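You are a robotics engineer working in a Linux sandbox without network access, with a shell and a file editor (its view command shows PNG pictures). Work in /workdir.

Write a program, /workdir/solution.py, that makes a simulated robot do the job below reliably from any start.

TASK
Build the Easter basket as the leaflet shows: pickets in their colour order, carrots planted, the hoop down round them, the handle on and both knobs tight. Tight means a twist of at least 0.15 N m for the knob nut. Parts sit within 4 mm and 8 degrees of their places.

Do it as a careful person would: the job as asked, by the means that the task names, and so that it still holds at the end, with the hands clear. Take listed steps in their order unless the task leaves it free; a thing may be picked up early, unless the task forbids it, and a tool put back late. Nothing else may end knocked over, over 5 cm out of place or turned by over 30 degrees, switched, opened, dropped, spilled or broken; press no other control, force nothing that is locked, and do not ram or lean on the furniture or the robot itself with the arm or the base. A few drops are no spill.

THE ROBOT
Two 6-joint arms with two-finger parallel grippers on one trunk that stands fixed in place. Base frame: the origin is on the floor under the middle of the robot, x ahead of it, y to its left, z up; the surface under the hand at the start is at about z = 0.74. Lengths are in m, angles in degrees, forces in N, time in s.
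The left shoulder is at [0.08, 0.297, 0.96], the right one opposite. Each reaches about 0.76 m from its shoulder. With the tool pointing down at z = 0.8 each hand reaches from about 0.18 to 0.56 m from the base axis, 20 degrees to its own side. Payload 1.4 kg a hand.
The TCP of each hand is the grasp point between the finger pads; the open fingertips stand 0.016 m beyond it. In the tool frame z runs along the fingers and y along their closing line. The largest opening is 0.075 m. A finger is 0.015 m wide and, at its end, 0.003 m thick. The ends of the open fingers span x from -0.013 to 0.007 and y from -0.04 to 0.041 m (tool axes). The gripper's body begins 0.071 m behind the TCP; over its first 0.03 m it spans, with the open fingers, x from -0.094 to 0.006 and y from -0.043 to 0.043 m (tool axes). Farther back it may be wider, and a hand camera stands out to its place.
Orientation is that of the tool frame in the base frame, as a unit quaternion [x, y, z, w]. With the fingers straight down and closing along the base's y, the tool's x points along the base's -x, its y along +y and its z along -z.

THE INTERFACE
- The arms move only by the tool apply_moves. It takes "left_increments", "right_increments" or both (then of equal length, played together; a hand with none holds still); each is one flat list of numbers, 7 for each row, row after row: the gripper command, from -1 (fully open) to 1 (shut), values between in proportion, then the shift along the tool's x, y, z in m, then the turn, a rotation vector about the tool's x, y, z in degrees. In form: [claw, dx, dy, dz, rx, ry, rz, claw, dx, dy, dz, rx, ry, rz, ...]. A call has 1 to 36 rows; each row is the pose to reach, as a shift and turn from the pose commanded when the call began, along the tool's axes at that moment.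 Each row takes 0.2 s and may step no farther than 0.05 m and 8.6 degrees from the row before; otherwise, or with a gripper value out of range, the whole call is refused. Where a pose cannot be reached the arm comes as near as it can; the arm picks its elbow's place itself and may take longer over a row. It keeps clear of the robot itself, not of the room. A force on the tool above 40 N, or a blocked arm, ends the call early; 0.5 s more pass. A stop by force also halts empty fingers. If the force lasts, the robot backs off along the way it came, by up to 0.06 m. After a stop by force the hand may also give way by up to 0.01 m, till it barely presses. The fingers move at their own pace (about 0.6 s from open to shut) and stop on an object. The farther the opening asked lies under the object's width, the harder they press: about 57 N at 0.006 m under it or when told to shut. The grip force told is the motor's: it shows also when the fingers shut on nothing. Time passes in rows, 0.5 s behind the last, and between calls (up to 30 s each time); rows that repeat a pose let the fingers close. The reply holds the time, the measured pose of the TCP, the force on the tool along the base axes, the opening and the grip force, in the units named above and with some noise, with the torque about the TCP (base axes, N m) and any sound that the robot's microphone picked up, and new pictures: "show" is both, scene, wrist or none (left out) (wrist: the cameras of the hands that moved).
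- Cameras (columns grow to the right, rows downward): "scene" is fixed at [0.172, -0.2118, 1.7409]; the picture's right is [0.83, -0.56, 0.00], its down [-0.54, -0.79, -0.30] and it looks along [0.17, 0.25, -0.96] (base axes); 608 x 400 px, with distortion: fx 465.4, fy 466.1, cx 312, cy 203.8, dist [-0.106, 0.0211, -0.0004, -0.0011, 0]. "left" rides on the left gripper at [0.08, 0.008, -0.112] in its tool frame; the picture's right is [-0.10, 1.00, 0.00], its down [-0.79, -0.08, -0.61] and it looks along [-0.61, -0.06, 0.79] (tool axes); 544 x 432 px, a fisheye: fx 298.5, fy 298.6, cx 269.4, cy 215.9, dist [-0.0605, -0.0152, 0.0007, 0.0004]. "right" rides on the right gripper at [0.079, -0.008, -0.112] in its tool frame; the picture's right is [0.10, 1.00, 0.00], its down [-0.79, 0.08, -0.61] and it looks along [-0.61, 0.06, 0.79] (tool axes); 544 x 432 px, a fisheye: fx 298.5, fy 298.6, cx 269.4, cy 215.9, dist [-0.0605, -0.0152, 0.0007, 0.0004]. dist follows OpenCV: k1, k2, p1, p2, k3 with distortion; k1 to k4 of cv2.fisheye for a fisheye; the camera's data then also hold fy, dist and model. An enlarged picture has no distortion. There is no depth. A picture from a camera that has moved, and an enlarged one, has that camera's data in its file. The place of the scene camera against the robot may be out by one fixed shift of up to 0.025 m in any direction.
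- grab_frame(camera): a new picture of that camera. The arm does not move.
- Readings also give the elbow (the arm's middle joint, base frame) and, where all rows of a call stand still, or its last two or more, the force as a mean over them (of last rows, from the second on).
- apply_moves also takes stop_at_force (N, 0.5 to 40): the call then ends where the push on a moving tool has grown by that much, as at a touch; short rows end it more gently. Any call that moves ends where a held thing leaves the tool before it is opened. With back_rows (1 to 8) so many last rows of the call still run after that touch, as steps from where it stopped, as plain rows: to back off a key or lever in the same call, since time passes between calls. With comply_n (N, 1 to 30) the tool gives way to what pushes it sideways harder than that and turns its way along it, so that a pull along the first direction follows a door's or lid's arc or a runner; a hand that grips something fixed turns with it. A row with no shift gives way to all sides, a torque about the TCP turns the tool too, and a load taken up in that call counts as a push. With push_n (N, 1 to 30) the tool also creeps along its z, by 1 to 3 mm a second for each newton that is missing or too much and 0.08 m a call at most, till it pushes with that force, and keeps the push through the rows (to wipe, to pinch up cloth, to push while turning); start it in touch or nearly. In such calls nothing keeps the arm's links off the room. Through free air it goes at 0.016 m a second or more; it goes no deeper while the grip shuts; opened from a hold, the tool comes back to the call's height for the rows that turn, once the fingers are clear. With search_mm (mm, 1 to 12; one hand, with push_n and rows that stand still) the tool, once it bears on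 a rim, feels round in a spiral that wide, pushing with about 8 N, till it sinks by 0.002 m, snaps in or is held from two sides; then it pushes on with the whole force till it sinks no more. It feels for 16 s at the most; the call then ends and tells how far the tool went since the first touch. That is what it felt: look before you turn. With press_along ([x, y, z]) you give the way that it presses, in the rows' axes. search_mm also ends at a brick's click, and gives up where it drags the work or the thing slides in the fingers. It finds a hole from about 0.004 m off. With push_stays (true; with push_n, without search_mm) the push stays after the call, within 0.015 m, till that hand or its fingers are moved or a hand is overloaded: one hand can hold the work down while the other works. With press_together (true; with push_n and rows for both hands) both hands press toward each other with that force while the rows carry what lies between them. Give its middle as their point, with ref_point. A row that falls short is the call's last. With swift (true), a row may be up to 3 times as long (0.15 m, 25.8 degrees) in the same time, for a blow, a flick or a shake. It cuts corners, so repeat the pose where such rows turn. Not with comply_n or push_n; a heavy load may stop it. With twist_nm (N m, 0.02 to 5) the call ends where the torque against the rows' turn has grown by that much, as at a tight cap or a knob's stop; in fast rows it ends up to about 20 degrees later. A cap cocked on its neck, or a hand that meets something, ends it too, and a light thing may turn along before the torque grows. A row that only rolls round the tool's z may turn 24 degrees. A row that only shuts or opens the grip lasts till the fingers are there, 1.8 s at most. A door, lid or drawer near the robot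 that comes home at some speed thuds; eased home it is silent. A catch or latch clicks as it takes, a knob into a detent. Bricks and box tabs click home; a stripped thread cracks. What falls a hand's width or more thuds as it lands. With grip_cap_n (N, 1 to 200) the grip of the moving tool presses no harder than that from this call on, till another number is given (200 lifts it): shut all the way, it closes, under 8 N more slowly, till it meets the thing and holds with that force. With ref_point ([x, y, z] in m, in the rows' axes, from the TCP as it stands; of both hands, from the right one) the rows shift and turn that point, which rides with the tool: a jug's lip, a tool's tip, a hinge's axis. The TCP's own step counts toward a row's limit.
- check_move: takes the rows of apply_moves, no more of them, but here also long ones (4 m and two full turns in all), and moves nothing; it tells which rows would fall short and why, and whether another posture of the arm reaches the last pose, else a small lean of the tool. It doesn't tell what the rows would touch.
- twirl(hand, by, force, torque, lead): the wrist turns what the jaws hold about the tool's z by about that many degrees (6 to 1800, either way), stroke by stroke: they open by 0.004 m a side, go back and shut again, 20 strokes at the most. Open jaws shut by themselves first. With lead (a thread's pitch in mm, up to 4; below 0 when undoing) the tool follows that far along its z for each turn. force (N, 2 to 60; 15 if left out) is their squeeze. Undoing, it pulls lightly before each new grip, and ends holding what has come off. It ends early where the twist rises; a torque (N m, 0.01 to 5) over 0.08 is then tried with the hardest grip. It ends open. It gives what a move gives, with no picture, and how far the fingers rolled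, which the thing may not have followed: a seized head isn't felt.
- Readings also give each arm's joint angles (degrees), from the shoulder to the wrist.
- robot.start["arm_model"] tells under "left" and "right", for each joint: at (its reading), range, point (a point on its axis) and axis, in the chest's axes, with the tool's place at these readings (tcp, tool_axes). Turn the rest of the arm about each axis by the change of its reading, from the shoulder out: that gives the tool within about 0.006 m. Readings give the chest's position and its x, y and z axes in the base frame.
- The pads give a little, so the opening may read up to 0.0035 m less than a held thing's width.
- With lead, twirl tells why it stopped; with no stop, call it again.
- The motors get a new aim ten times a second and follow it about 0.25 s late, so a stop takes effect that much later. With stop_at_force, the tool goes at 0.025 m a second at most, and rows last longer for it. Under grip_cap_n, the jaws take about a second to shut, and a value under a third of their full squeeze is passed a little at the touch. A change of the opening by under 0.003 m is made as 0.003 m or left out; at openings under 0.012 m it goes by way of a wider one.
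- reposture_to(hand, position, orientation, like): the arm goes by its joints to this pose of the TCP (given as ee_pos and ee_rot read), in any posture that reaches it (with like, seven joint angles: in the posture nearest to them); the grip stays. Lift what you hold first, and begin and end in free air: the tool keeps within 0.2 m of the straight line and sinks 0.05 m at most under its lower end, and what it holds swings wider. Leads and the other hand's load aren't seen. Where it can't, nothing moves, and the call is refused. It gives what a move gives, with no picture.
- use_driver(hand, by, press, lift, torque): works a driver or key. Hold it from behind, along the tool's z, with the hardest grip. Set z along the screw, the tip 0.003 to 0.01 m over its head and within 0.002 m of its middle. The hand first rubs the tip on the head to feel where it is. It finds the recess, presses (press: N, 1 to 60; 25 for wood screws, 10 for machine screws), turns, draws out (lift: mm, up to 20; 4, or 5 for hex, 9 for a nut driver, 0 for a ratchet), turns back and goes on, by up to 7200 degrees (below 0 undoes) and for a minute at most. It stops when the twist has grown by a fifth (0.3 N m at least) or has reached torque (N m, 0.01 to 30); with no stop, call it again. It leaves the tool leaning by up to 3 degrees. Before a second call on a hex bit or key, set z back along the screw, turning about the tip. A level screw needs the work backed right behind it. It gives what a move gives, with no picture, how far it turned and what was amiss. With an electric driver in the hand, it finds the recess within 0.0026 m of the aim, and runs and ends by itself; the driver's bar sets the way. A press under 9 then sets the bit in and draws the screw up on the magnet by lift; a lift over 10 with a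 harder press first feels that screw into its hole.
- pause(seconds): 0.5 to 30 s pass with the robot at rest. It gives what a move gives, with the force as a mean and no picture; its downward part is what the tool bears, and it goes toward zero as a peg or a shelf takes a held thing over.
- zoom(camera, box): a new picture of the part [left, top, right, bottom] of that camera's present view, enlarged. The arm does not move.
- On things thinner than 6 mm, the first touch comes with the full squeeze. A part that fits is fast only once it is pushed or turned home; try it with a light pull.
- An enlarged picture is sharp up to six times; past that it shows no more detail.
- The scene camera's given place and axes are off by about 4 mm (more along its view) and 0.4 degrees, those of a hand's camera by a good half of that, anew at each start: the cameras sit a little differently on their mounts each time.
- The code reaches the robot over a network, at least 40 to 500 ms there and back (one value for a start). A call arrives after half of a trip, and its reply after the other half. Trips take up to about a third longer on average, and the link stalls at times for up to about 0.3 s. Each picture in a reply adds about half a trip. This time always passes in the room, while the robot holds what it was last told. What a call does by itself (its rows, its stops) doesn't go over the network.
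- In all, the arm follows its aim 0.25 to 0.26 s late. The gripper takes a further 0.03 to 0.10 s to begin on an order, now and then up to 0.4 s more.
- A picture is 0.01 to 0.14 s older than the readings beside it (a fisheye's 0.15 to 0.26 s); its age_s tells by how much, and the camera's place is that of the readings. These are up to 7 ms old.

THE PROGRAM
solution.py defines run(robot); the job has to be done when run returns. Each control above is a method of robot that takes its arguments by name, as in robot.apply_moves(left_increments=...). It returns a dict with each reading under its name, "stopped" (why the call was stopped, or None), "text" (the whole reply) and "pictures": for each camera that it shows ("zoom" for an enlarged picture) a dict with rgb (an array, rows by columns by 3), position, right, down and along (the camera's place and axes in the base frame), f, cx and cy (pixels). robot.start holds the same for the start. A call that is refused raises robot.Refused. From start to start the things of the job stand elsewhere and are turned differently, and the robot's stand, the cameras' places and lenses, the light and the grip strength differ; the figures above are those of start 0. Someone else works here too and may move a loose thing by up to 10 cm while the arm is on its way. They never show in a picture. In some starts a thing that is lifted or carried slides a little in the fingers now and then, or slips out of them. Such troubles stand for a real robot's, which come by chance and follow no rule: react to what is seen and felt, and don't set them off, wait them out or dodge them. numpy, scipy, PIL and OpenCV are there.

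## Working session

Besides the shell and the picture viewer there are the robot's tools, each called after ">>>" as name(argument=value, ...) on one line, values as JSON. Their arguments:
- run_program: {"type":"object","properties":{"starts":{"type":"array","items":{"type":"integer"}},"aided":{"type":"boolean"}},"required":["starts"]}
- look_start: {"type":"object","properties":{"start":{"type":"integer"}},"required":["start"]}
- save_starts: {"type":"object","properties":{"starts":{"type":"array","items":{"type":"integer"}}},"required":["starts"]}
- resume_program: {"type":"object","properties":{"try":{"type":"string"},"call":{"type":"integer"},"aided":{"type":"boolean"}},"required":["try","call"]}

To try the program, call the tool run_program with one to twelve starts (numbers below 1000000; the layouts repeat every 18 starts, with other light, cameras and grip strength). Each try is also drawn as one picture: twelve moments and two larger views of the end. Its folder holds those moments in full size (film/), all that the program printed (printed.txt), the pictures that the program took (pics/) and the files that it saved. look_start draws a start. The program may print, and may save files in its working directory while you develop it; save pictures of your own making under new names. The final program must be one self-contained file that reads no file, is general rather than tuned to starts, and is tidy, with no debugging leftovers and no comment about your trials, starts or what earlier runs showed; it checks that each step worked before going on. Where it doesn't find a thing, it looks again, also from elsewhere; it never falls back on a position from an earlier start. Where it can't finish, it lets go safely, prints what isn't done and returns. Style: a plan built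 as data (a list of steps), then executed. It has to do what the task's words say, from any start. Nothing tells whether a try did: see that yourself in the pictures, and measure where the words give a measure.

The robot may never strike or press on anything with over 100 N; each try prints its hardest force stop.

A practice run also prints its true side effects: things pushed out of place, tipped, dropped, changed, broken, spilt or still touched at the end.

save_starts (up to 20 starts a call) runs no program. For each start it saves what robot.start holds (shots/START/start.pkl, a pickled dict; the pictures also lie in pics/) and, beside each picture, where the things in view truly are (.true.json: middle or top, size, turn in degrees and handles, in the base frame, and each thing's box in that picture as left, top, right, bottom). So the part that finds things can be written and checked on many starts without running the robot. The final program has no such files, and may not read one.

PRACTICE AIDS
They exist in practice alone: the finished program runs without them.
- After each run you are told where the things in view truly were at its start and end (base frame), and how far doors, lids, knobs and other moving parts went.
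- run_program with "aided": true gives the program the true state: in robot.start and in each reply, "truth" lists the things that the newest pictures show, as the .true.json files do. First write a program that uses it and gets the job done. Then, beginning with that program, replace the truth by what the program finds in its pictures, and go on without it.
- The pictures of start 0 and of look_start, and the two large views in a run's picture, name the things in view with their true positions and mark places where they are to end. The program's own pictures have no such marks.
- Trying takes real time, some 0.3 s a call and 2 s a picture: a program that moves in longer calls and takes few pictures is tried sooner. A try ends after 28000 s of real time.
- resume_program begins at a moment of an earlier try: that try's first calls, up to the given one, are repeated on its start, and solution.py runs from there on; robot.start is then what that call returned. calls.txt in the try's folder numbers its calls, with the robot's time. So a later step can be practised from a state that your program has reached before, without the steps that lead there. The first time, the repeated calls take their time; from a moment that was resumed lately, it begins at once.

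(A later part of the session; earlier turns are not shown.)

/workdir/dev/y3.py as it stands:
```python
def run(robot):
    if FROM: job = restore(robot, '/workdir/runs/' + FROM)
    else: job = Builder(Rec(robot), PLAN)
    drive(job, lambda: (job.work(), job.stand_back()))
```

```bash
cd /workdir && wc -l src/*.py && ls runs | tail -12 && cat mk.sh build.sh lg.sh tr.sh
```

```text
   221 src/a_geometry.py
   181 src/b_parts.py
   340 src/c_sight.py
    54 src/d_arm.py
   223 src/e_belief.py
   242 src/f_hand.py
   156 src/g_cell.py
   179 src/h_plan.py
   180 src/i_job.py
   299 src/j_hands.py
   263 src/k_build.py
    11 src/z_main.py
  2349 total
054_start13
055_start1021
056_start1012
057_start1012
058_start1012
059_start1018
060_start1030
060_start1031
060_start1035
060_start1036
060_start1039
060_start1043
#!/bin/sh
# mk.sh LIMIT [NNN_startS call]
cd /workdir; if [ -n "$2" ]; then F="'$2/cp/$3.pkl'"; else F=None; fi
printf "PATIENCE = ${P:-1}\nLIMIT = $1\nFROM = $F\n" > dev/_cfg.py
./build.sh dev/rec.py dev/log.py dev/_cfg.py ${MAIN:-dev/y3.py}
#!/bin/sh
cd /workdir && cat src/[a-y]_*.py "$@" > solution.py && python3 -c "import ast;ast.parse(open('/workdir/solution.py').read())"
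#!/bin/sh
# lg.sh RUN START FROM TO [see]: the log between these calls
awk -v a=$3 -v b=$4 '{ if (match(substr($0,1,10), /\[[0-9]+\]/)) n=substr($0,RSTART+1,RLENGTH-2)+0; if (n>=a && n<=b) print }' /workdir/runs/$1_start$2/log.txt | if [ -z "$5" ]; then grep -v " see "; else grep -v "rack share"; fi | sed 's/  */ /g; s/ M \[[^]]*\]//; s/\[ /[/g; s/ \]/]/g' | cut -c1-140
#!/bin/sh
# tr.sh NNN... : the outline of runs
for d in /workdir/runs/$1_start${2:-*}; do echo "$(basename $d): $(python3 - $d <<'PY'
import sys,re
out=[];n=0
for l in open(sys.argv[1]+'/log.txt'):
    m=re.search(r'\[(\d+)\]',l[:12]); n=int(m[1]) if m else n
    if l.startswith('== TAKE'): w=l.split(); out.append(w[2][0]+':'+w[3][:4]+('*' if 'rough' in l else ''))
    elif 'BLOCKED' in l:
        k=l.split()[1]
        if k!='1': out.pop()
        out.append('b'+k)
    elif l.startswith('== LOWER') and ' base [' not in l: out.append('>stop')
    elif l.startswith('== TIGHTEN'): out.append('T'+l.split()[2][0])
    elif l.startswith('== NUDGE'): out.append('N%.0f'%float(l.split()[-1]))
    elif l.startswith('== NO WIT'): out.append('nw')
    elif l.startswith('== SIDEST'): out.append('SIDE')
    elif l.startswith('== SWING'): out.append('SWING')
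    elif l.startswith('== LOCATE'): out.append('LOC')
    elif l.startswith('Trying'): out.append('!!%d(%s)'%(n,l[14:80].strip()))
    elif l.startswith('FITTED'): out.append('+')
print(' '.join(out).replace(' +','+'), '| calls', n)
PY
)"; done
```

```bash
cd /workdir && cat src/a_geometry.py src/b_parts.py src/c_sight.py
```

```text
import collections
import contextlib
import copy
import functools
import itertools

import cv2
import numpy as np
from scipy.linalg import block_diag
from scipy.optimize import linear_sum_assignment
from scipy.spatial import ConvexHull, cKDTree
from scipy.spatial.transform import Rotation

MM = 1e-3
DEG = np.pi / 180
TABLE = 0.74
WOOD = 6000.0  # N per cubic metre
HANDS = ("left", "right")


# ---------------------------------------------------------------- poses

def pose(rotation=None, position=None):
    out = np.eye(4)
    if rotation is not None:
        out[:3, :3] = rotation
    if position is not None:
        out[:3, 3] = position
    return out


def shift(x=0.0, y=0.0, z=0.0):
    return pose(None, (x, y, z))


def turn(vector):
    return cv2.Rodrigues(np.asarray(vector, float))[0]


def turn_vector(rotation):
    return Rotation.from_matrix(rotation).as_rotvec()


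def about(axis, degrees):
    return pose(turn(np.eye(3)["xyz".index(axis)] * degrees * DEG))


def inverse(a):
    return pose(a[:3, :3].T, -a[:3, :3].T @ a[:3, 3])


def carry(a, points):
    return np.asarray(points) @ a[:3, :3].T + a[:3, 3]


def nudged(a, step):
    """The pose a, shifted by step[:3] and turned by step[3:] in its own axes."""
    return a @ pose(turn(step[3:]), step[:3])


def gap(a, b):
    """The step that nudges a into b."""
    d = inverse(a) @ b
    return np.r_[d[:3, 3], turn_vector(d[:3, :3])]


def blend(a, b, part):
    return nudged(a, gap(a, b) * part)


def lying(x, y, yaw, z=TABLE):
    return shift(x, y, z) @ about("z", yaw)


def spun(a, point, degrees):
    """The pose a, turned clockwise about the upright through a point."""
    return shift(*point) @ about("z", -degrees) @ shift(*-point) @ a


def yaw_of(a):
    return np.arctan2(a[1, 0], a[0, 0]) / DEG


def lean_of(a):
    return np.arccos(np.clip(a[2, 2], -1, 1)) / DEG


def wrapped(degrees, period=360):
    return (degrees + period / 2) % period - period / 2


def unit(v):
    return v / (np.linalg.norm(v, axis=-1, keepdims=True) + 1e-12)


# ---------------------------------------------------------------- shapes

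def block(x, y, z):
    return np.array(list(itertools.product(x, y, z)), float)


def ring(radius, z, x=0.0, y=0.0, n=24):
    a = np.arange(n) * 2 * np.pi / n
    return np.c_[x + radius * np.cos(a), y + radius * np.sin(a), np.full(n, float(z))]


def lathe(profile, x=0.0, y=0.0, n=24):
    return np.vstack([ring(r, z, x, y, n) for r, z in profile])


def extruded(outline, y0, y1):
    return np.array([(x, y, z) for x, z in outline for y in (y0, y1)], float)


def rectangle(x, y, z, length, width):
    corners = ((-1, -1), (1, -1), (1, 1), (-1, 1))
    return np.array([(x + i * length / 2, y + j * width / 2, z) for i, j in corners])


class Solid:
    """A convex piece of one paint, from its corners in mm."""

    def __init__(self, paint, corners):
        self.paint = paint
        hull = ConvexHull(corners * MM)
        self.corners, self.weight = hull.points[hull.vertices], hull.volume * WOOD
        self.planes = np.unique(hull.equations.round(6), axis=0)
        self.middle = (self.corners.min(0) + self.corners.max(0)) / 2
        self.radius = np.linalg.norm(self.corners - self.middle, axis=1).max()
        self.faces, self.edges = hull.points[hull.simplices], []
        normals = hull.equations[:, :3]
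        for i, (face, others) in enumerate(zip(hull.simplices, hull.neighbors)):
            for k, j in enumerate(others):
                if i < j and normals[i] @ normals[j] < 0.99999:
                    self.edges.append((*hull.points[np.delete(face, k)], normals[i], normals[j]))

    def distance(self, points):
        return (points @ self.planes[:, :3].T + self.planes[:, 3]).max(-1)

    def crossing(self, eye, rays, grown):
        """Where the lines eye + t * rays enter and leave the solid, grown by that much."""
        rate = rays @ self.planes[:, :3].T
        t = (grown - self.planes[:, :3] @ eye - self.planes[:, 3]) / np.where(abs(rate) < 1e-9, 1e-9, rate)
        return np.where(rate < 0, t, -np.inf).max(1), np.where(rate >= 0, t, np.inf).min(1)


class Shape:
    """A rigid thing: convex solids, and the rims of upright holes (corners in mm, anticlockwise).

    Its girth is known to within `give`. Glossy faces lose their colour at a grazing sight.
    """

    def __init__(self, solids, holes=(), spacing=3 * MM, grain=4 * MM, give=0.1 * MM, glossy=False):
        self.solids, self.grain, self.grazing = solids, grain, 0.17 * glossy
        rows = []
        for solid in solids:
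            for a, b, *faces in solid.edges:
                lower, upper = sorted(faces, key=lambda normal: normal[2])
                crease = solid.paint == "white" and upper[2] > 0.5 and lower[2] < 0.3
                rows += [(p, unit(b - a), upper, lower, solid, crease) for p in self._along(a, b, spacing)]
        outside = len(rows)
        for solid, rim in holes:
            for a, b in zip(rim * MM, np.roll(rim, -1, 0) * MM):
                wall = np.cross((0, 0, 1), unit(b - a))
                rows += [(p, unit(b - a), (0, 0, 1), wall, solid, True) for p in self._along(a, b, spacing)]
        self.point, self.tangent, self.face, self.other = (np.array([r[k] for r in rows], float) for k in range(4))
        self.owner = np.array([solids.index(r[4]) for r in rows])
        self.rim, self.hole = np.array([r[5] for r in rows]), np.arange(len(rows)) >= outside
        self.paint = np.array([r[4].paint for r in rows])
        self.exposed = np.ones(len(rows), bool)
        for k, solid in enumerate(solids):
            self.exposed &= (self.owner == k) | (solid.distance(self.point) > 0.2 * MM)
        self.corners = np.vstack([s.corners for s in solids])
        self.middle = (self.corners.min(0) + self.corners.max(0)) / 2
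        self.size = np.linalg.norm(np.ptp(self.corners, axis=0))
        self.swelling = 1 + np.array([1, 1, 0]) * give / abs(self.corners).max(0)

    @staticmethod
    def _along(a, b, spacing):
        n = max(1, round(np.linalg.norm(b - a) / spacing))
        return a + np.outer((np.arange(n) + 0.5) / n, b - a)

    def skin(self):
        """Points all over the surface, about a grain apart."""
        points = [self.corners]
        for a, b, c in (face for solid in self.solids for face in solid.faces):
            n = int(max(np.linalg.norm(b - a), np.linalg.norm(c - a)) / self.grain) + 1
            u, v = np.nonzero(np.add.outer(np.arange(n + 1), np.arange(n + 1)) <= n)
            points.append(a + np.outer(u, b - a) / n + np.outer(v, c - a) / n)
        points = np.vstack(points)
        return points[np.unique(np.floor(points / self.grain), axis=0, return_index=True)[1]]

    def outline(self, eye):
        """The edge samples that can show against something else, as seen from eye."""
        sight = unit(eye - self.point)
        a, b = (self.face * sight).sum(1), (self.other * sight).sum(1)
        border = (a * b < 0) & ~self.hole & (np.maximum(a, b) > self.grazing)
        index = np.flatnonzero(self.exposed & (border | (self.rim & (a > 0.2))))
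        outward = self.other[index] + self.face[index] * ~(self.rim & (a > 0))[index, None]
        across = unit(np.cross(self.tangent[index], sight[index]))
        return index, across * np.sign((across * outward).sum(1))[:, None]


class Body:
    """Shapes that move together, each at its place in the body's axes."""

    def __init__(self, parts):
        planes = [s.planes @ inverse(at) for shape, at in parts for s in shape.solids]
        self.planes = np.vstack(planes).astype(np.float32)
        self.first = np.cumsum([0] + [len(p) for p in planes[:-1]])
        self.corners = np.vstack([carry(at, shape.corners) for shape, at in parts])
        self.low, self.high = self.corners.min(0), self.corners.max(0)

    def clearance(self, at, cloud, enough=30 * MM, floor=TABLE):
        """How far the body at that pose stays from the cloud's points and the table."""
        lowest = (self.corners @ at[2, :3]).min() + at[2, 3]
        points = carry(inverse(at), cloud[cloud[:, 2] > lowest - enough])
        points = points[((points > self.low - enough) & (points < self.high + enough)).all(1)]
        distances = self.planes[:, :3] @ points.T.astype(np.float32) + self.planes[:, 3:]
        return min(np.maximum.reduceat(distances, self.first).min(initial=enough), lowest - floor)


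# ---------------------------------------------------------------- the kit (mm)

PLATE, HOLE_DEPTH = 18.0, 12.0
POST_X, SHOULDER, POST_TOP, STUD_TOP = 78.0, 64.0, 135.0, 152.0
ROW_Y, SLOT_X, HOLE_X = 43.0, (-46.5, -15.5, 15.5, 46.5), (-40.0, 0.0, 40.0)
PICKET_LENGTH, HANDLE_FOOT, PITCH = 91.0, 8.0, 1.0
COLOURS = ("pink", "yellow", "blue", "lilac")
DOWN = pose(np.diag([-1.0, 1.0, -1.0]))


def at_mm(x=0.0, y=0.0, z=0.0):
    return shift(x * MM, y * MM, z * MM)


RACK_SLOTS = [at_mm(x, y, 6) @ about("z", 90) for x in (-66, -22, 22, 66) for y in (-26, 26)]
RACK_HOLES = [at_mm(x, 0, 6) for x in (-56, 0, 56)]


def base_shape():
    plate = Solid("wood", block((-92, 92), (-54, 54), (0, PLATE)))
    solids = [plate]
    for x in (-POST_X, POST_X):
        solids += [Solid("wood", lathe(((8.5, PLATE), (8.5, SHOULDER)), x)),
                   Solid("wood", lathe(((5.15, SHOULDER), (5.15, POST_TOP - 0.4)), x)),
                   Solid("brass", lathe(((2.9, POST_TOP), (2.9, STUD_TOP - 1.5), (1.8, STUD_TOP)), x))]
    holes = [(plate, rectangle(x, y, PLATE, 25.8, 5.7)) for x in SLOT_X for y in (-ROW_Y, ROW_Y)]
    return Shape(solids, holes + [(plate, ring(6, PLATE, x, n=16)) for x in HOLE_X])


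def picket_shape(colour):
    outline = ((-12.5, 0), (12.5, 0), (12.5, 77.3), (0, PICKET_LENGTH), (-12.5, 77.3))
    return Shape([Solid(colour, extruded(outline, -2.5, 2.5))], spacing=1.5 * MM, glossy=True)


def hoop_shape():
    ends = [Solid("white", block((s * 64.2, s * 92), (-47, 47), (0, 14))) for s in (-1, 1)]
    rails = [Solid("white", block((-92, 92), (s * 47, s * 51.5), (0, 14))) for s in (-1, 1)]
    return Shape(ends + rails, [(end, ring(5.9, 14, s * POST_X)) for end, s in zip(ends, (-1, 1))])


def handle_shape():
    ends = [Solid("white", block((s * 64, s * 92), (-9, 9), (0, HANDLE_FOOT))) for s in (-1, 1)]
    xs = np.linspace(-64, 64, 17)
    zs = 26 * np.cos(xs / 64 * np.pi / 2) ** 2
    arch = [Solid("white", extruded(((a, c), (b, d), (a, c + HANDLE_FOOT), (b, d + HANDLE_FOOT)), -9, 9))
            for a, b, c, d in zip(xs, xs[1:], zs, zs[1:])]
    return Shape(ends + arch, [(end, ring(3.65, HANDLE_FOOT, s * POST_X)) for end, s in zip(ends, (-1, 1))])


def nut_shape():
    profile = ((9.3, 0), (13.5, 4.6), (13.5, 15.7), (9.75, 21), (4, 23))
    return Shape([Solid("green", lathe(profile, n=32))], spacing=1.5 * MM)


@functools.lru_cache(maxsize=None)
def carrot_shape(opening=None):
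    """The felt carrot; fingers at that opening (mm) flatten it along its y."""
    flat = (1, np.clip((opening + 1.7) / 24, 0.4, 1) if opening else 1, 1)
    root = Solid("carrot", lathe(((4.85, 12), (7.35, 26), (9.2, 38), (11.5, 63), (11.5, 74.3), (8.6, 80.5))) * flat)
    peg = Solid("carrot", lathe(((4.85, 0), (4.85, 12))) * flat)
    leaves = Solid("green", lathe(((4.2, 80.5), (10.5, 95), (10.5, 103)), n=10) * flat)
    shape = Shape([root, peg, leaves], [(root, ring(4.7, 80.5) * flat)], spacing=2 * MM, give=(0.7 if opening else 0.25) * MM)
    shape.exposed &= shape.paint == "carrot"
    return shape


def rack_shape(length, width):
    return Shape([Solid("rack", block((-length / 2, length / 2), (-width / 2, width / 2), (0, 18.7)))])


def trunk_shape():
    """The robot's own body with a margin round it, in the base frame."""
    shoulders = [lathe(((70, 885), (70, 1070)), 60, y, n=12) for y in (-300, 300)]
    solids = [block((120, 171), (-480, 480), (782, 876)), lathe(((60, 885), (60, 1200)), n=8), *shoulders]
    return Shape([Solid("trunk", corners) for corners in solids], spacing=1.0, grain=11 * MM)


def backdrop_shape():
    """The room that the leaning leaflet may take up behind the kit."""
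    return Shape([Solid("leaflet", extruded(((0, 0), (150, 260), (152, 259), (2, 0)), -450, 450))], spacing=1.0, grain=14 * MM)


@functools.lru_cache(maxsize=None)
def hand_shape(opening):
    """The fingers at an opening in mm, the gripper's body, the wrist and the camera, in tool axes."""
    knee, waist, root = ((-21, -4, 0, 5), (6, -10.5, 0, 7.5)), (-48, -28, 2.7, 14), (-48, -60, 4, 24)
    pieces = (((-3, 16, 0, 2.8), (6, 16, 0, 2.8), *knee),
              (*knee, waist, root, (6, -50, 3, 24), (6, -60, 4, 24)),
              (waist, root, (-72, -42, 3, 20), (-96, -47, 4, 24), (-96, -60, 4, 24)))
    corners = [np.array([(x, side * (opening / 2 + y), z) for x, z, *ys in piece for y in ys])
               for side in (-1, 1) for piece in pieces]
    wide = max(opening / 2 + 24, 37)
    corners += [block((-96, 6), (-wide, wide), (-71, -60)), block((-94, 6), (-43, 43), (-101, -71)),
                lathe(((38, -205), (38, -101)), -44, n=8), block((-10, 70), (-12, 12), (-140, -112)),
                block((68, 104), (-24, 24), (-140, -114))]
    shape = Shape([Solid("finger", c) for c in corners], spacing=2.5 * MM, grain=9 * MM)
    shape.exposed &= (shape.point[:, 2] > -36 * MM) & (shape.point[:, 0] > -45 * MM)
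    return shape


def grasp_frame(yaw=0.0, tilt=0.0, roll=0.0):
    """Fingers down, the camera looking toward `yaw`, the tips then swung aside by `roll` and forward by `tilt`."""
    return about("z", yaw) @ about("x", roll) @ about("y", -tilt) @ DOWN


class Grasp:
    """A way to hold a thing: the fingertips reach `past` mm beyond `point`, where it is `width` mm thick.

    In a rough grasp the thing sits less surely.
    """

    def __init__(self, point, frame, past, width, cost=0.0, squash=0.0, spare=14.0, approach=35.0, rough=False):
        self.at = at_mm(*point) @ frame @ at_mm(z=past - 16)
        self.width, self.cost, self.rough = width - squash, cost, rough
        self.wobble = (4, 3, 2) if rough else (1.7 if squash else 0.3, 1.5, 0.4)
        self.open, self.shut, self.approach = width + spare, self.width - 3 if squash else 0, approach
        self.slack = width + 1.5 if squash else 0
        self.holding = self.width - 3.5, width + 3 + 4 * rough


class Kind:
    """A sort of thing: its shape, the turns that leave it the same, how it comes to lie and how it is held."""

    def __init__(self, name, shape, turns, rests=(), grasps=()):
        self.name, self.shape, self.grasps = name, shape, list(grasps)
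        self.paint = shape.solids[0].paint
        self.variants = np.array([about("z", a) for a in np.arange(turns) * 360 / turns])
        self.round = turns > 2
        self.rests = [self.grounded(rest) for rest in (np.eye(4), *rests)]
        for grasp in self.grasps:
            x, y, z = carry(inverse(grasp.at), shape.skin).T / MM
            grasp.approach = max(grasp.approach, 30 - z[(abs(x + 3) < 12) & (abs(y) < 20)].min())

    def grounded(self, rest):
< truncated lines 358-493 >
...v2.morphologyEx(image, cv2.MORPH_OPEN, np.ones((int(self.focal[0] * angle),) * 2, np.uint8))

        light, (wide, close) = cv2.GaussianBlur(self.tone[..., 2], (0, 0), 1.0), (0.06, 0.045) if self.camera == "scene" else (0.3, 0.13)
        grey = cv2.erode((misfit(self.tone, "white", 0.5) < 3).astype(np.uint8), np.ones((7, 7), np.uint8))
        ground = np.minimum(np.maximum(level(light, wide), -0.15) + 0.14, level(np.where(grey, light, 9), close) + 0.2)
        return np.clip((light - ground) / 0.16, 0, 1)

    def borders(self, paint, reach):
        """For each direction, how near a pixel is to a border of that paint facing that way (half size)."""
        if (paint, reach) not in self._borders:
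            smooth = cv2.GaussianBlur(self.painted(paint), (0, 0), 1.0)
            dx, dy = (cv2.Sobel(smooth, cv2.CV_32F, *d, scale=-1 / 8) for d in ((1, 0), (0, 1)))
            strength = np.hypot(dx, dy) + 1e-6
            disc = cv2.getStructuringElement(cv2.MORPH_ELLIPSE, (reach // 2 * 2 + 1,) * 2)
            maps = []
            for a in np.arange(DIRECTIONS) * 2 * np.pi / DIRECTIONS:
                facing = np.clip(((dx * float(np.cos(a)) + dy * float(np.sin(a))) / strength - 0.75) * 6, 0, 1)
                edge = cv2.dilate(np.minimum(strength * 7, 1) * facing, np.ones((2, 2), np.uint8))[::2, ::2]
                edge = cv2.GaussianBlur(cv2.dilate(edge, disc), (0, 0), 0.3 + reach / 4)
                maps.append(np.pad(edge, 1))
            self._borders[paint, reach] = np.array(maps)
        return self._borders[paint, reach]


def table_tone(picture):
    """The commonest greyish tone on the work area."""
    lens = Lens(picture)
    grid = np.stack(np.meshgrid(np.arange(0.25, 0.6, 0.012), np.arange(-0.3, 0.25, 0.012), [TABLE]), -1)
    points = carry(inverse(lens.told), grid.reshape(-1, 3))
    image = cv2.GaussianBlur(picture["rgb"].astype(np.float32), (0, 0), 1.0)
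    found = tones(sampled(image, lens.project(points)))
    found = found[lens.shows(points) | (lens.shows(points).sum() < 30)]
    lit = found[:, 2] > min(np.log(62), np.percentile(found[:, 2], 80) - 0.2)
    found = found[lit & (abs(found[:, :2] - np.median(found[lit, :2], 0)) < 0.17).all(1)]
    near = np.linalg.norm((found[:, None] - found) / (0.03, 0.03, 0.15), axis=-1) < 1
    return found[near[near.sum(1).argmax()]].mean(0)


# ---------------------------------------------------------------- fitting shapes to pictures

class Outline:
    """The samples of a shape's outline that a view should show, with the shape at `place` in its axes.

    `others` may hide it: each is a shape, its pose, and whether that is given in the first shape's axes.
    """

    def __init__(self, view, shape, place, others, limit, margin=1.5 * MM):
        index, outward = shape.outline(inverse(place)[:3, 3])
        points = carry(place, shape.point[index])
        keep, behind = view.shows(points), np.full((2, len(index)), np.inf)
        self.whole = len(index)
        for k, (other, at, rides) in enumerate([(shape, place, False), *others]):
            rows = np.flatnonzero(keep)
            keep[rows], depths = self._sights(shape, index[rows], points[rows], other, place @ at if rides else at, margin if k else None)
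            behind[:, rows] = np.minimum(behind[:, rows], depths)
        keep &= shape.rim[index] | (behind[0] <= behind[1])
        self.count = int(keep.sum())
        chosen = np.flatnonzero(keep)
        if self.count > limit:
            chosen = chosen[np.sort(np.random.default_rng(0).permutation(self.count)[:limit])]
        index, outward = index[chosen], outward[chosen]
        self.point, self.paint, self.rim = shape.point[index], shape.paint[index], shape.rim[index]
        self.owner, self.face = shape.owner[index], shape.face[index]
        self.pixel = view.project(carry(place, self.point))
        along = unit(view.project(carry(place, self.point + 0.1 * MM * shape.tangent[index])) - self.pixel)
        normal = along[:, ::-1] * (1, -1)
        out = view.project(carry(place, self.point + 0.1 * MM * outward)) - self.pixel
        self.normal = normal * np.sign((normal * out).sum(1))[:, None]
        self.scale = np.linalg.norm(out, axis=1) / (0.1 * MM)
        moved = [view.project(carry(nudged(place, step), self.point)) - self.pixel for step in np.eye(6) * 1e-5]
        self.slope = (np.stack(moved, -1) * self.normal[..., None]).sum(1) / 1e-5
        self.swell = ((view.project(carry(place, self.point * shape.swelling)) - self.pixel) * self.normal).sum(1)

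    @staticmethod
    def _sights(shape, index, points, other, at, margin):
        """Which samples the other shape leaves in sight, and how far behind each it shows another paint, and the same."""
        back = inverse(at)
        eye, rays = back[:3, 3], points @ back[:3, :3].T
        length = np.linalg.norm(rays, axis=1)
        free, depths = np.ones(len(index), bool), np.full((2, len(index)), np.inf)
        for k, solid in enumerate(other.solids):
            to = solid.middle - eye
            near = np.flatnonzero(to @ to - (rays @ to / length) ** 2 < (solid.radius + 6 * MM) ** 2)
            if margin is None:
                near = near[shape.owner[index[near]] != k]
            if len(near):
                enter, leave = solid.crossing(eye, rays[near], 0.3 * MM if margin is None else margin)
                free[near[(enter < leave) & (enter < 1 - (1 * MM + 2 * (margin or 0)) / length[near]) & (enter > 0)]] = False
                same = (shape.paint[index[near]] == solid.paint).astype(int)
                met = (enter < leave) & (np.where(same, leave, enter) > 1)
                depths[same, near] = np.minimum(depths[same, near], np.where(met, enter, np.inf))
        return free, depths

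    def doubt(self, spread):
        return np.sqrt(np.maximum((self.slope @ spread * self.slope).sum(1), 1e-9))

    def candidates(self, view, reach):
        """Along each sample's normal: where colour steps lie (pixels), and how well each suits its paint."""
        steps = np.arange(-reach - 3, reach + 4)
        lines = self.pixel[:, None] + self.normal[:, None] * steps[:, None]
        side = (self.normal[:, ::-1] * (1, -1))[:, None]
        colour = np.mean([sampled(view.rgb, lines + k * side) for k in (-1.5, 0, 1.5)], axis=0)
        change = colour[:, 2:] - colour[:, :-2]
        change = np.sqrt(((change - 0.5 * change.mean(-1, keepdims=True)) ** 2).sum(-1))
        before, here, after = change[:, 1:-3], change[:, 2:-2], change[:, 3:-1]
        offset = steps[3:-3] + 0.5 * (before - after) / np.minimum(before - 2 * here + after, -1e-6)
        tone = tones(colour) - view.balance
        inner, outer = tone[:, :-6], tone[:, 6:]
        contrast = np.linalg.norm((inner - outer) * (1.5, 1.5, 1), axis=-1)
        score = ((here >= before) & (here > after)) * np.clip((contrast - 0.05) / 0.15, 0, 1)
        score = score * np.clip(here / (change.max(1, keepdims=True) * 0.25 + 2.5), 0, 1)
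        self.blind = np.zeros(len(score), bool)
        for paint in set(self.paint):
            rows = self.paint == paint
            sides = np.array([inner[rows, reach], outer[rows, reach]])
            self.blind[rows] = ((misfit(sides, paint) < 2.5) & ((sides[..., 2] > 0.1) | (paint != "white"))).all(0)
            better = misfit(outer[rows], paint) - misfit(inner[rows], paint)
            brighter = (inner[rows, :, 2] - outer[rows, :, 2]) * (5 * self.rim[rows, None] - 2 * (paint == "finger"))
            suits = np.clip(0.5 + np.clip(better / 2, -1, 1.5) + np.clip(brighter, -0.5, 0.7), 0.03, 1)
            score[rows] *= suits / (1 + (misfit(inner[rows], paint, 0.6) / 3.5) ** 4)
        return np.where(score > 0, offset, 0), score


class Fit:
    """A shape's pose in a camera's axes, and what the picture alone tells of a further nudge."""

    def __init__(self, place, information=None, pull=None, share=0.0, fair=0.0, count=0, seen=0.0):
        self.place, self.information, self.pull = place, information, pull
        self.share, self.fair, self.count, self.seen = share, fair, count, seen

    def surprise(self, expected, spread, looser):
        """How much less the picture disagrees with the expected pose once that is doubted more (chi squared)."""
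        pull = self.pull - self.information @ gap(self.place, expected)
        tight, loose = (pull @ c @ np.linalg.solve(self.information @ c + np.eye(6), pull) for c in (spread, spread + looser))
        return loose - tight


def search(view, shape, guess, spread, others, rng):
    """Coarse poses of a shape whose place is too unsure for its edges to be followed."""
    outline = Outline(view, shape, guess, others, 120)
    if outline.count < 8:
        return [guess]
    doubt = np.percentile(outline.doubt(spread), 75)
    if doubt < 3:
        return [guess]
    values, axes = np.linalg.eigh(spread)
    root = axes * np.sqrt(np.maximum(values, 0))
    bins = np.round(np.arctan2(outline.normal[:, 1], outline.normal[:, 0]) / (2 * np.pi) * DIRECTIONS)
    bins = bins.astype(int) % DIRECTIONS
    draws, width = rng.normal(size=(1500, 6)) * 1.2, 0.35
    for reach in [r for r in (16, 8, 4) if r < doubt * 0.7] + [2, 2]:
        steps = draws @ root.T
        points = Rotation.from_rotvec(steps[:, 3:]).as_matrix() @ outline.point.T + steps[:, :3, None]
        cell = np.rint(view.project(carry(guess, points.transpose(0, 2, 1))) / 2).astype(int) + 1
        score = -0.004 * (draws ** 2).sum(1)
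        for paint in set(outline.paint):
            maps, rows = view.borders(paint, reach), outline.paint == paint
            u, v = (np.clip(cell[:, rows, k], 0, maps.shape[2 - k] - 1) for k in (0, 1))
            score += maps[bins[rows], v, u].sum(1) / len(bins)
        best = draws[np.argsort(-score)[:25]]
        width = min(width, 0.7 * reach / doubt)
        noise = rng.normal(size=(700, 6)) * width * rng.choice((0.5, 1, 2.5), (700, 1))
        draws = np.vstack([best, best[rng.integers(0, 25, 700)] + noise])
    starts = [best[0]]
    for draw in best[1:]:
        if len(starts) < 2 and np.abs(outline.slope @ root @ (draw - starts[0])).mean() > 4:
            starts.append(draw)
    return [nudged(guess, root @ draw) for draw in starts]


def follow(view, shape, start, guess, spread, others):
    """Pull the shape's outline onto the picture's edges; the seventh unknown is its girth."""
    place, prior, girth = start, block_diag(np.linalg.inv(spread + np.eye(6) * 1e-12), 1), 0.0
    for reach, widths in ((12, (5, 4, 3, 2.5)), (7, (2.5, 2, 1.5)), (4, (1.5, 1.2, 1, 1))):
        outline = Outline(view, shape, place, others, 450)
        if outline.count < 8:
            return Fit(place, count=outline.count)
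        offset, score = outline.candidates(view, reach)
        variance = (0.5 ** 2 + (0.12 * MM * outline.scale) ** 2) * max(1, len(score) / 60)
        home, step, slope = np.r_[gap(place, guess), 0], np.r_[np.zeros(6), girth], np.c_[outline.slope, outline.swell]
        for width in widths:
            width = np.hypot(width, 0.12 * MM * outline.scale)[:, None]
            like = score * np.exp(-0.5 * ((offset - (slope @ step)[:, None]) / width) ** 2)
            weight = like / (like.sum(1, keepdims=True) + 0.15) / variance[:, None]
            information = slope.T * weight.sum(1) @ slope
            pull = slope.T @ (weight * offset).sum(1)
            step = np.linalg.solve(information + prior, pull + prior @ home)
        place, girth = nudged(place, step[:6]), step[6]
    shared = information[:6, 6] / (information[6, 6] + 1)
    pull, information = pull[:6] - shared * pull[6], information[:6, :6] - np.outer(shared, information[6, :6])
    found, worth = np.minimum(like.max(1) * 1.5, 1), np.where((outline.paint == "white") & ~outline.rim, 0.3, 1)
    fit = Fit(place, information, pull - information @ step[:6], found @ worth / worth.sum(),
              found @ worth / (np.maximum(found, ~outline.blind) @ worth + 1e-6), outline.count, outline.count / outline.whole)
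    fit.outline, fit.like = outline, like
    return fit


def track(view, shape, guess, spread, others=()):
    starts = search(view, shape, guess, spread, others, np.random.default_rng(1))
    return max((follow(view, shape, s, guess, spread, others) for s in starts), key=lambda fit: fit.share)


# ---------------------------------------------------------------- searching the table

GRID = 4 * MM
AREA = np.stack(np.meshgrid(np.arange(0.12, 0.78, GRID), np.arange(-0.52, 0.46, GRID), indexing="ij"), -1)


def cell_of(points):
    """The indices into AREA of these points."""
    index = np.rint((points[..., :2] - AREA[0, 0]) / GRID).astype(int)
    return tuple(np.clip(index[..., k], 0, AREA.shape[k] - 1) for k in (0, 1))


def stencil(kind, rest):
    """Points on a resting thing's paint and points just round it, with the weight of each."""
    rng, skin = np.random.default_rng(0), kind.shape.skin
    on = carry(rest, skin[np.min([s.distance(skin) for s in kind.shape.solids if s.paint == kind.paint], 0) < 0.1 * MM])
    round_it = rng.uniform(on.min(0) - 12 * MM, on.max(0) + 12 * MM, (1500, 3))
    round_it[:, 2] = np.median(on[:, 2])
    apart = cKDTree(on[:, :2]).query(round_it[:, :2])[0]
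    on, round_it = rng.permutation(on)[:70], round_it[(apart > 7 * MM) & (apart < 12 * MM)][:50]
    return np.vstack([on, round_it]), np.r_[np.full(len(on), 1 / len(on)), np.full(len(round_it), -1 / len(round_it))]


def likely_poses(view, camera, kind, rests, allowed, count=4):
    """Where in the allowed part of AREA the paint in a view best suits a thing that lies in one of these ways."""
    mask, back, margin = cv2.GaussianBlur(view.painted(kind.paint), (0, 0), 1.2), inverse(camera), 32

    @functools.lru_cache(maxsize=None)
    def layer(level):
        points = carry(back, np.dstack([AREA, np.full(allowed.shape, TABLE + level * GRID)]))
        return np.pad(sampled(mask, view.project(points)) * view.shows(points), margin)

    best, poses, which = np.zeros(allowed.shape, np.float32), [], np.zeros(allowed.shape, int)
    for rest in rests:
        points, weights = stencil(kind, rest)
        period = 360 / len(kind.variants) if abs(rest[2, 2]) > 0.999 else 360
        for yaw in np.arange(0, period, 6 * MM / np.linalg.norm(points[:, :2], axis=1).max() / DEG):
            score = np.zeros_like(best)
            for (i, j, level), weight in zip(np.rint(carry(about("z", yaw), points) / GRID).astype(int), weights):
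                score += float(weight) * layer(level)[margin + i:, margin + j:][:best.shape[0], :best.shape[1]]
            which[score > best], best = len(poses), np.maximum(best, score)
            poses.append(about("z", yaw) @ rest)
    best, found = best * allowed, []
    while len(found) < count and best.max() > 0.3:
        peak = np.unravel_index(best.argmax(), best.shape)
        found.append(shift(*AREA[peak], TABLE) @ poses[which[peak]])
        best[np.linalg.norm(AREA - AREA[peak], axis=-1) < 20 * MM] = 0
    return found
```

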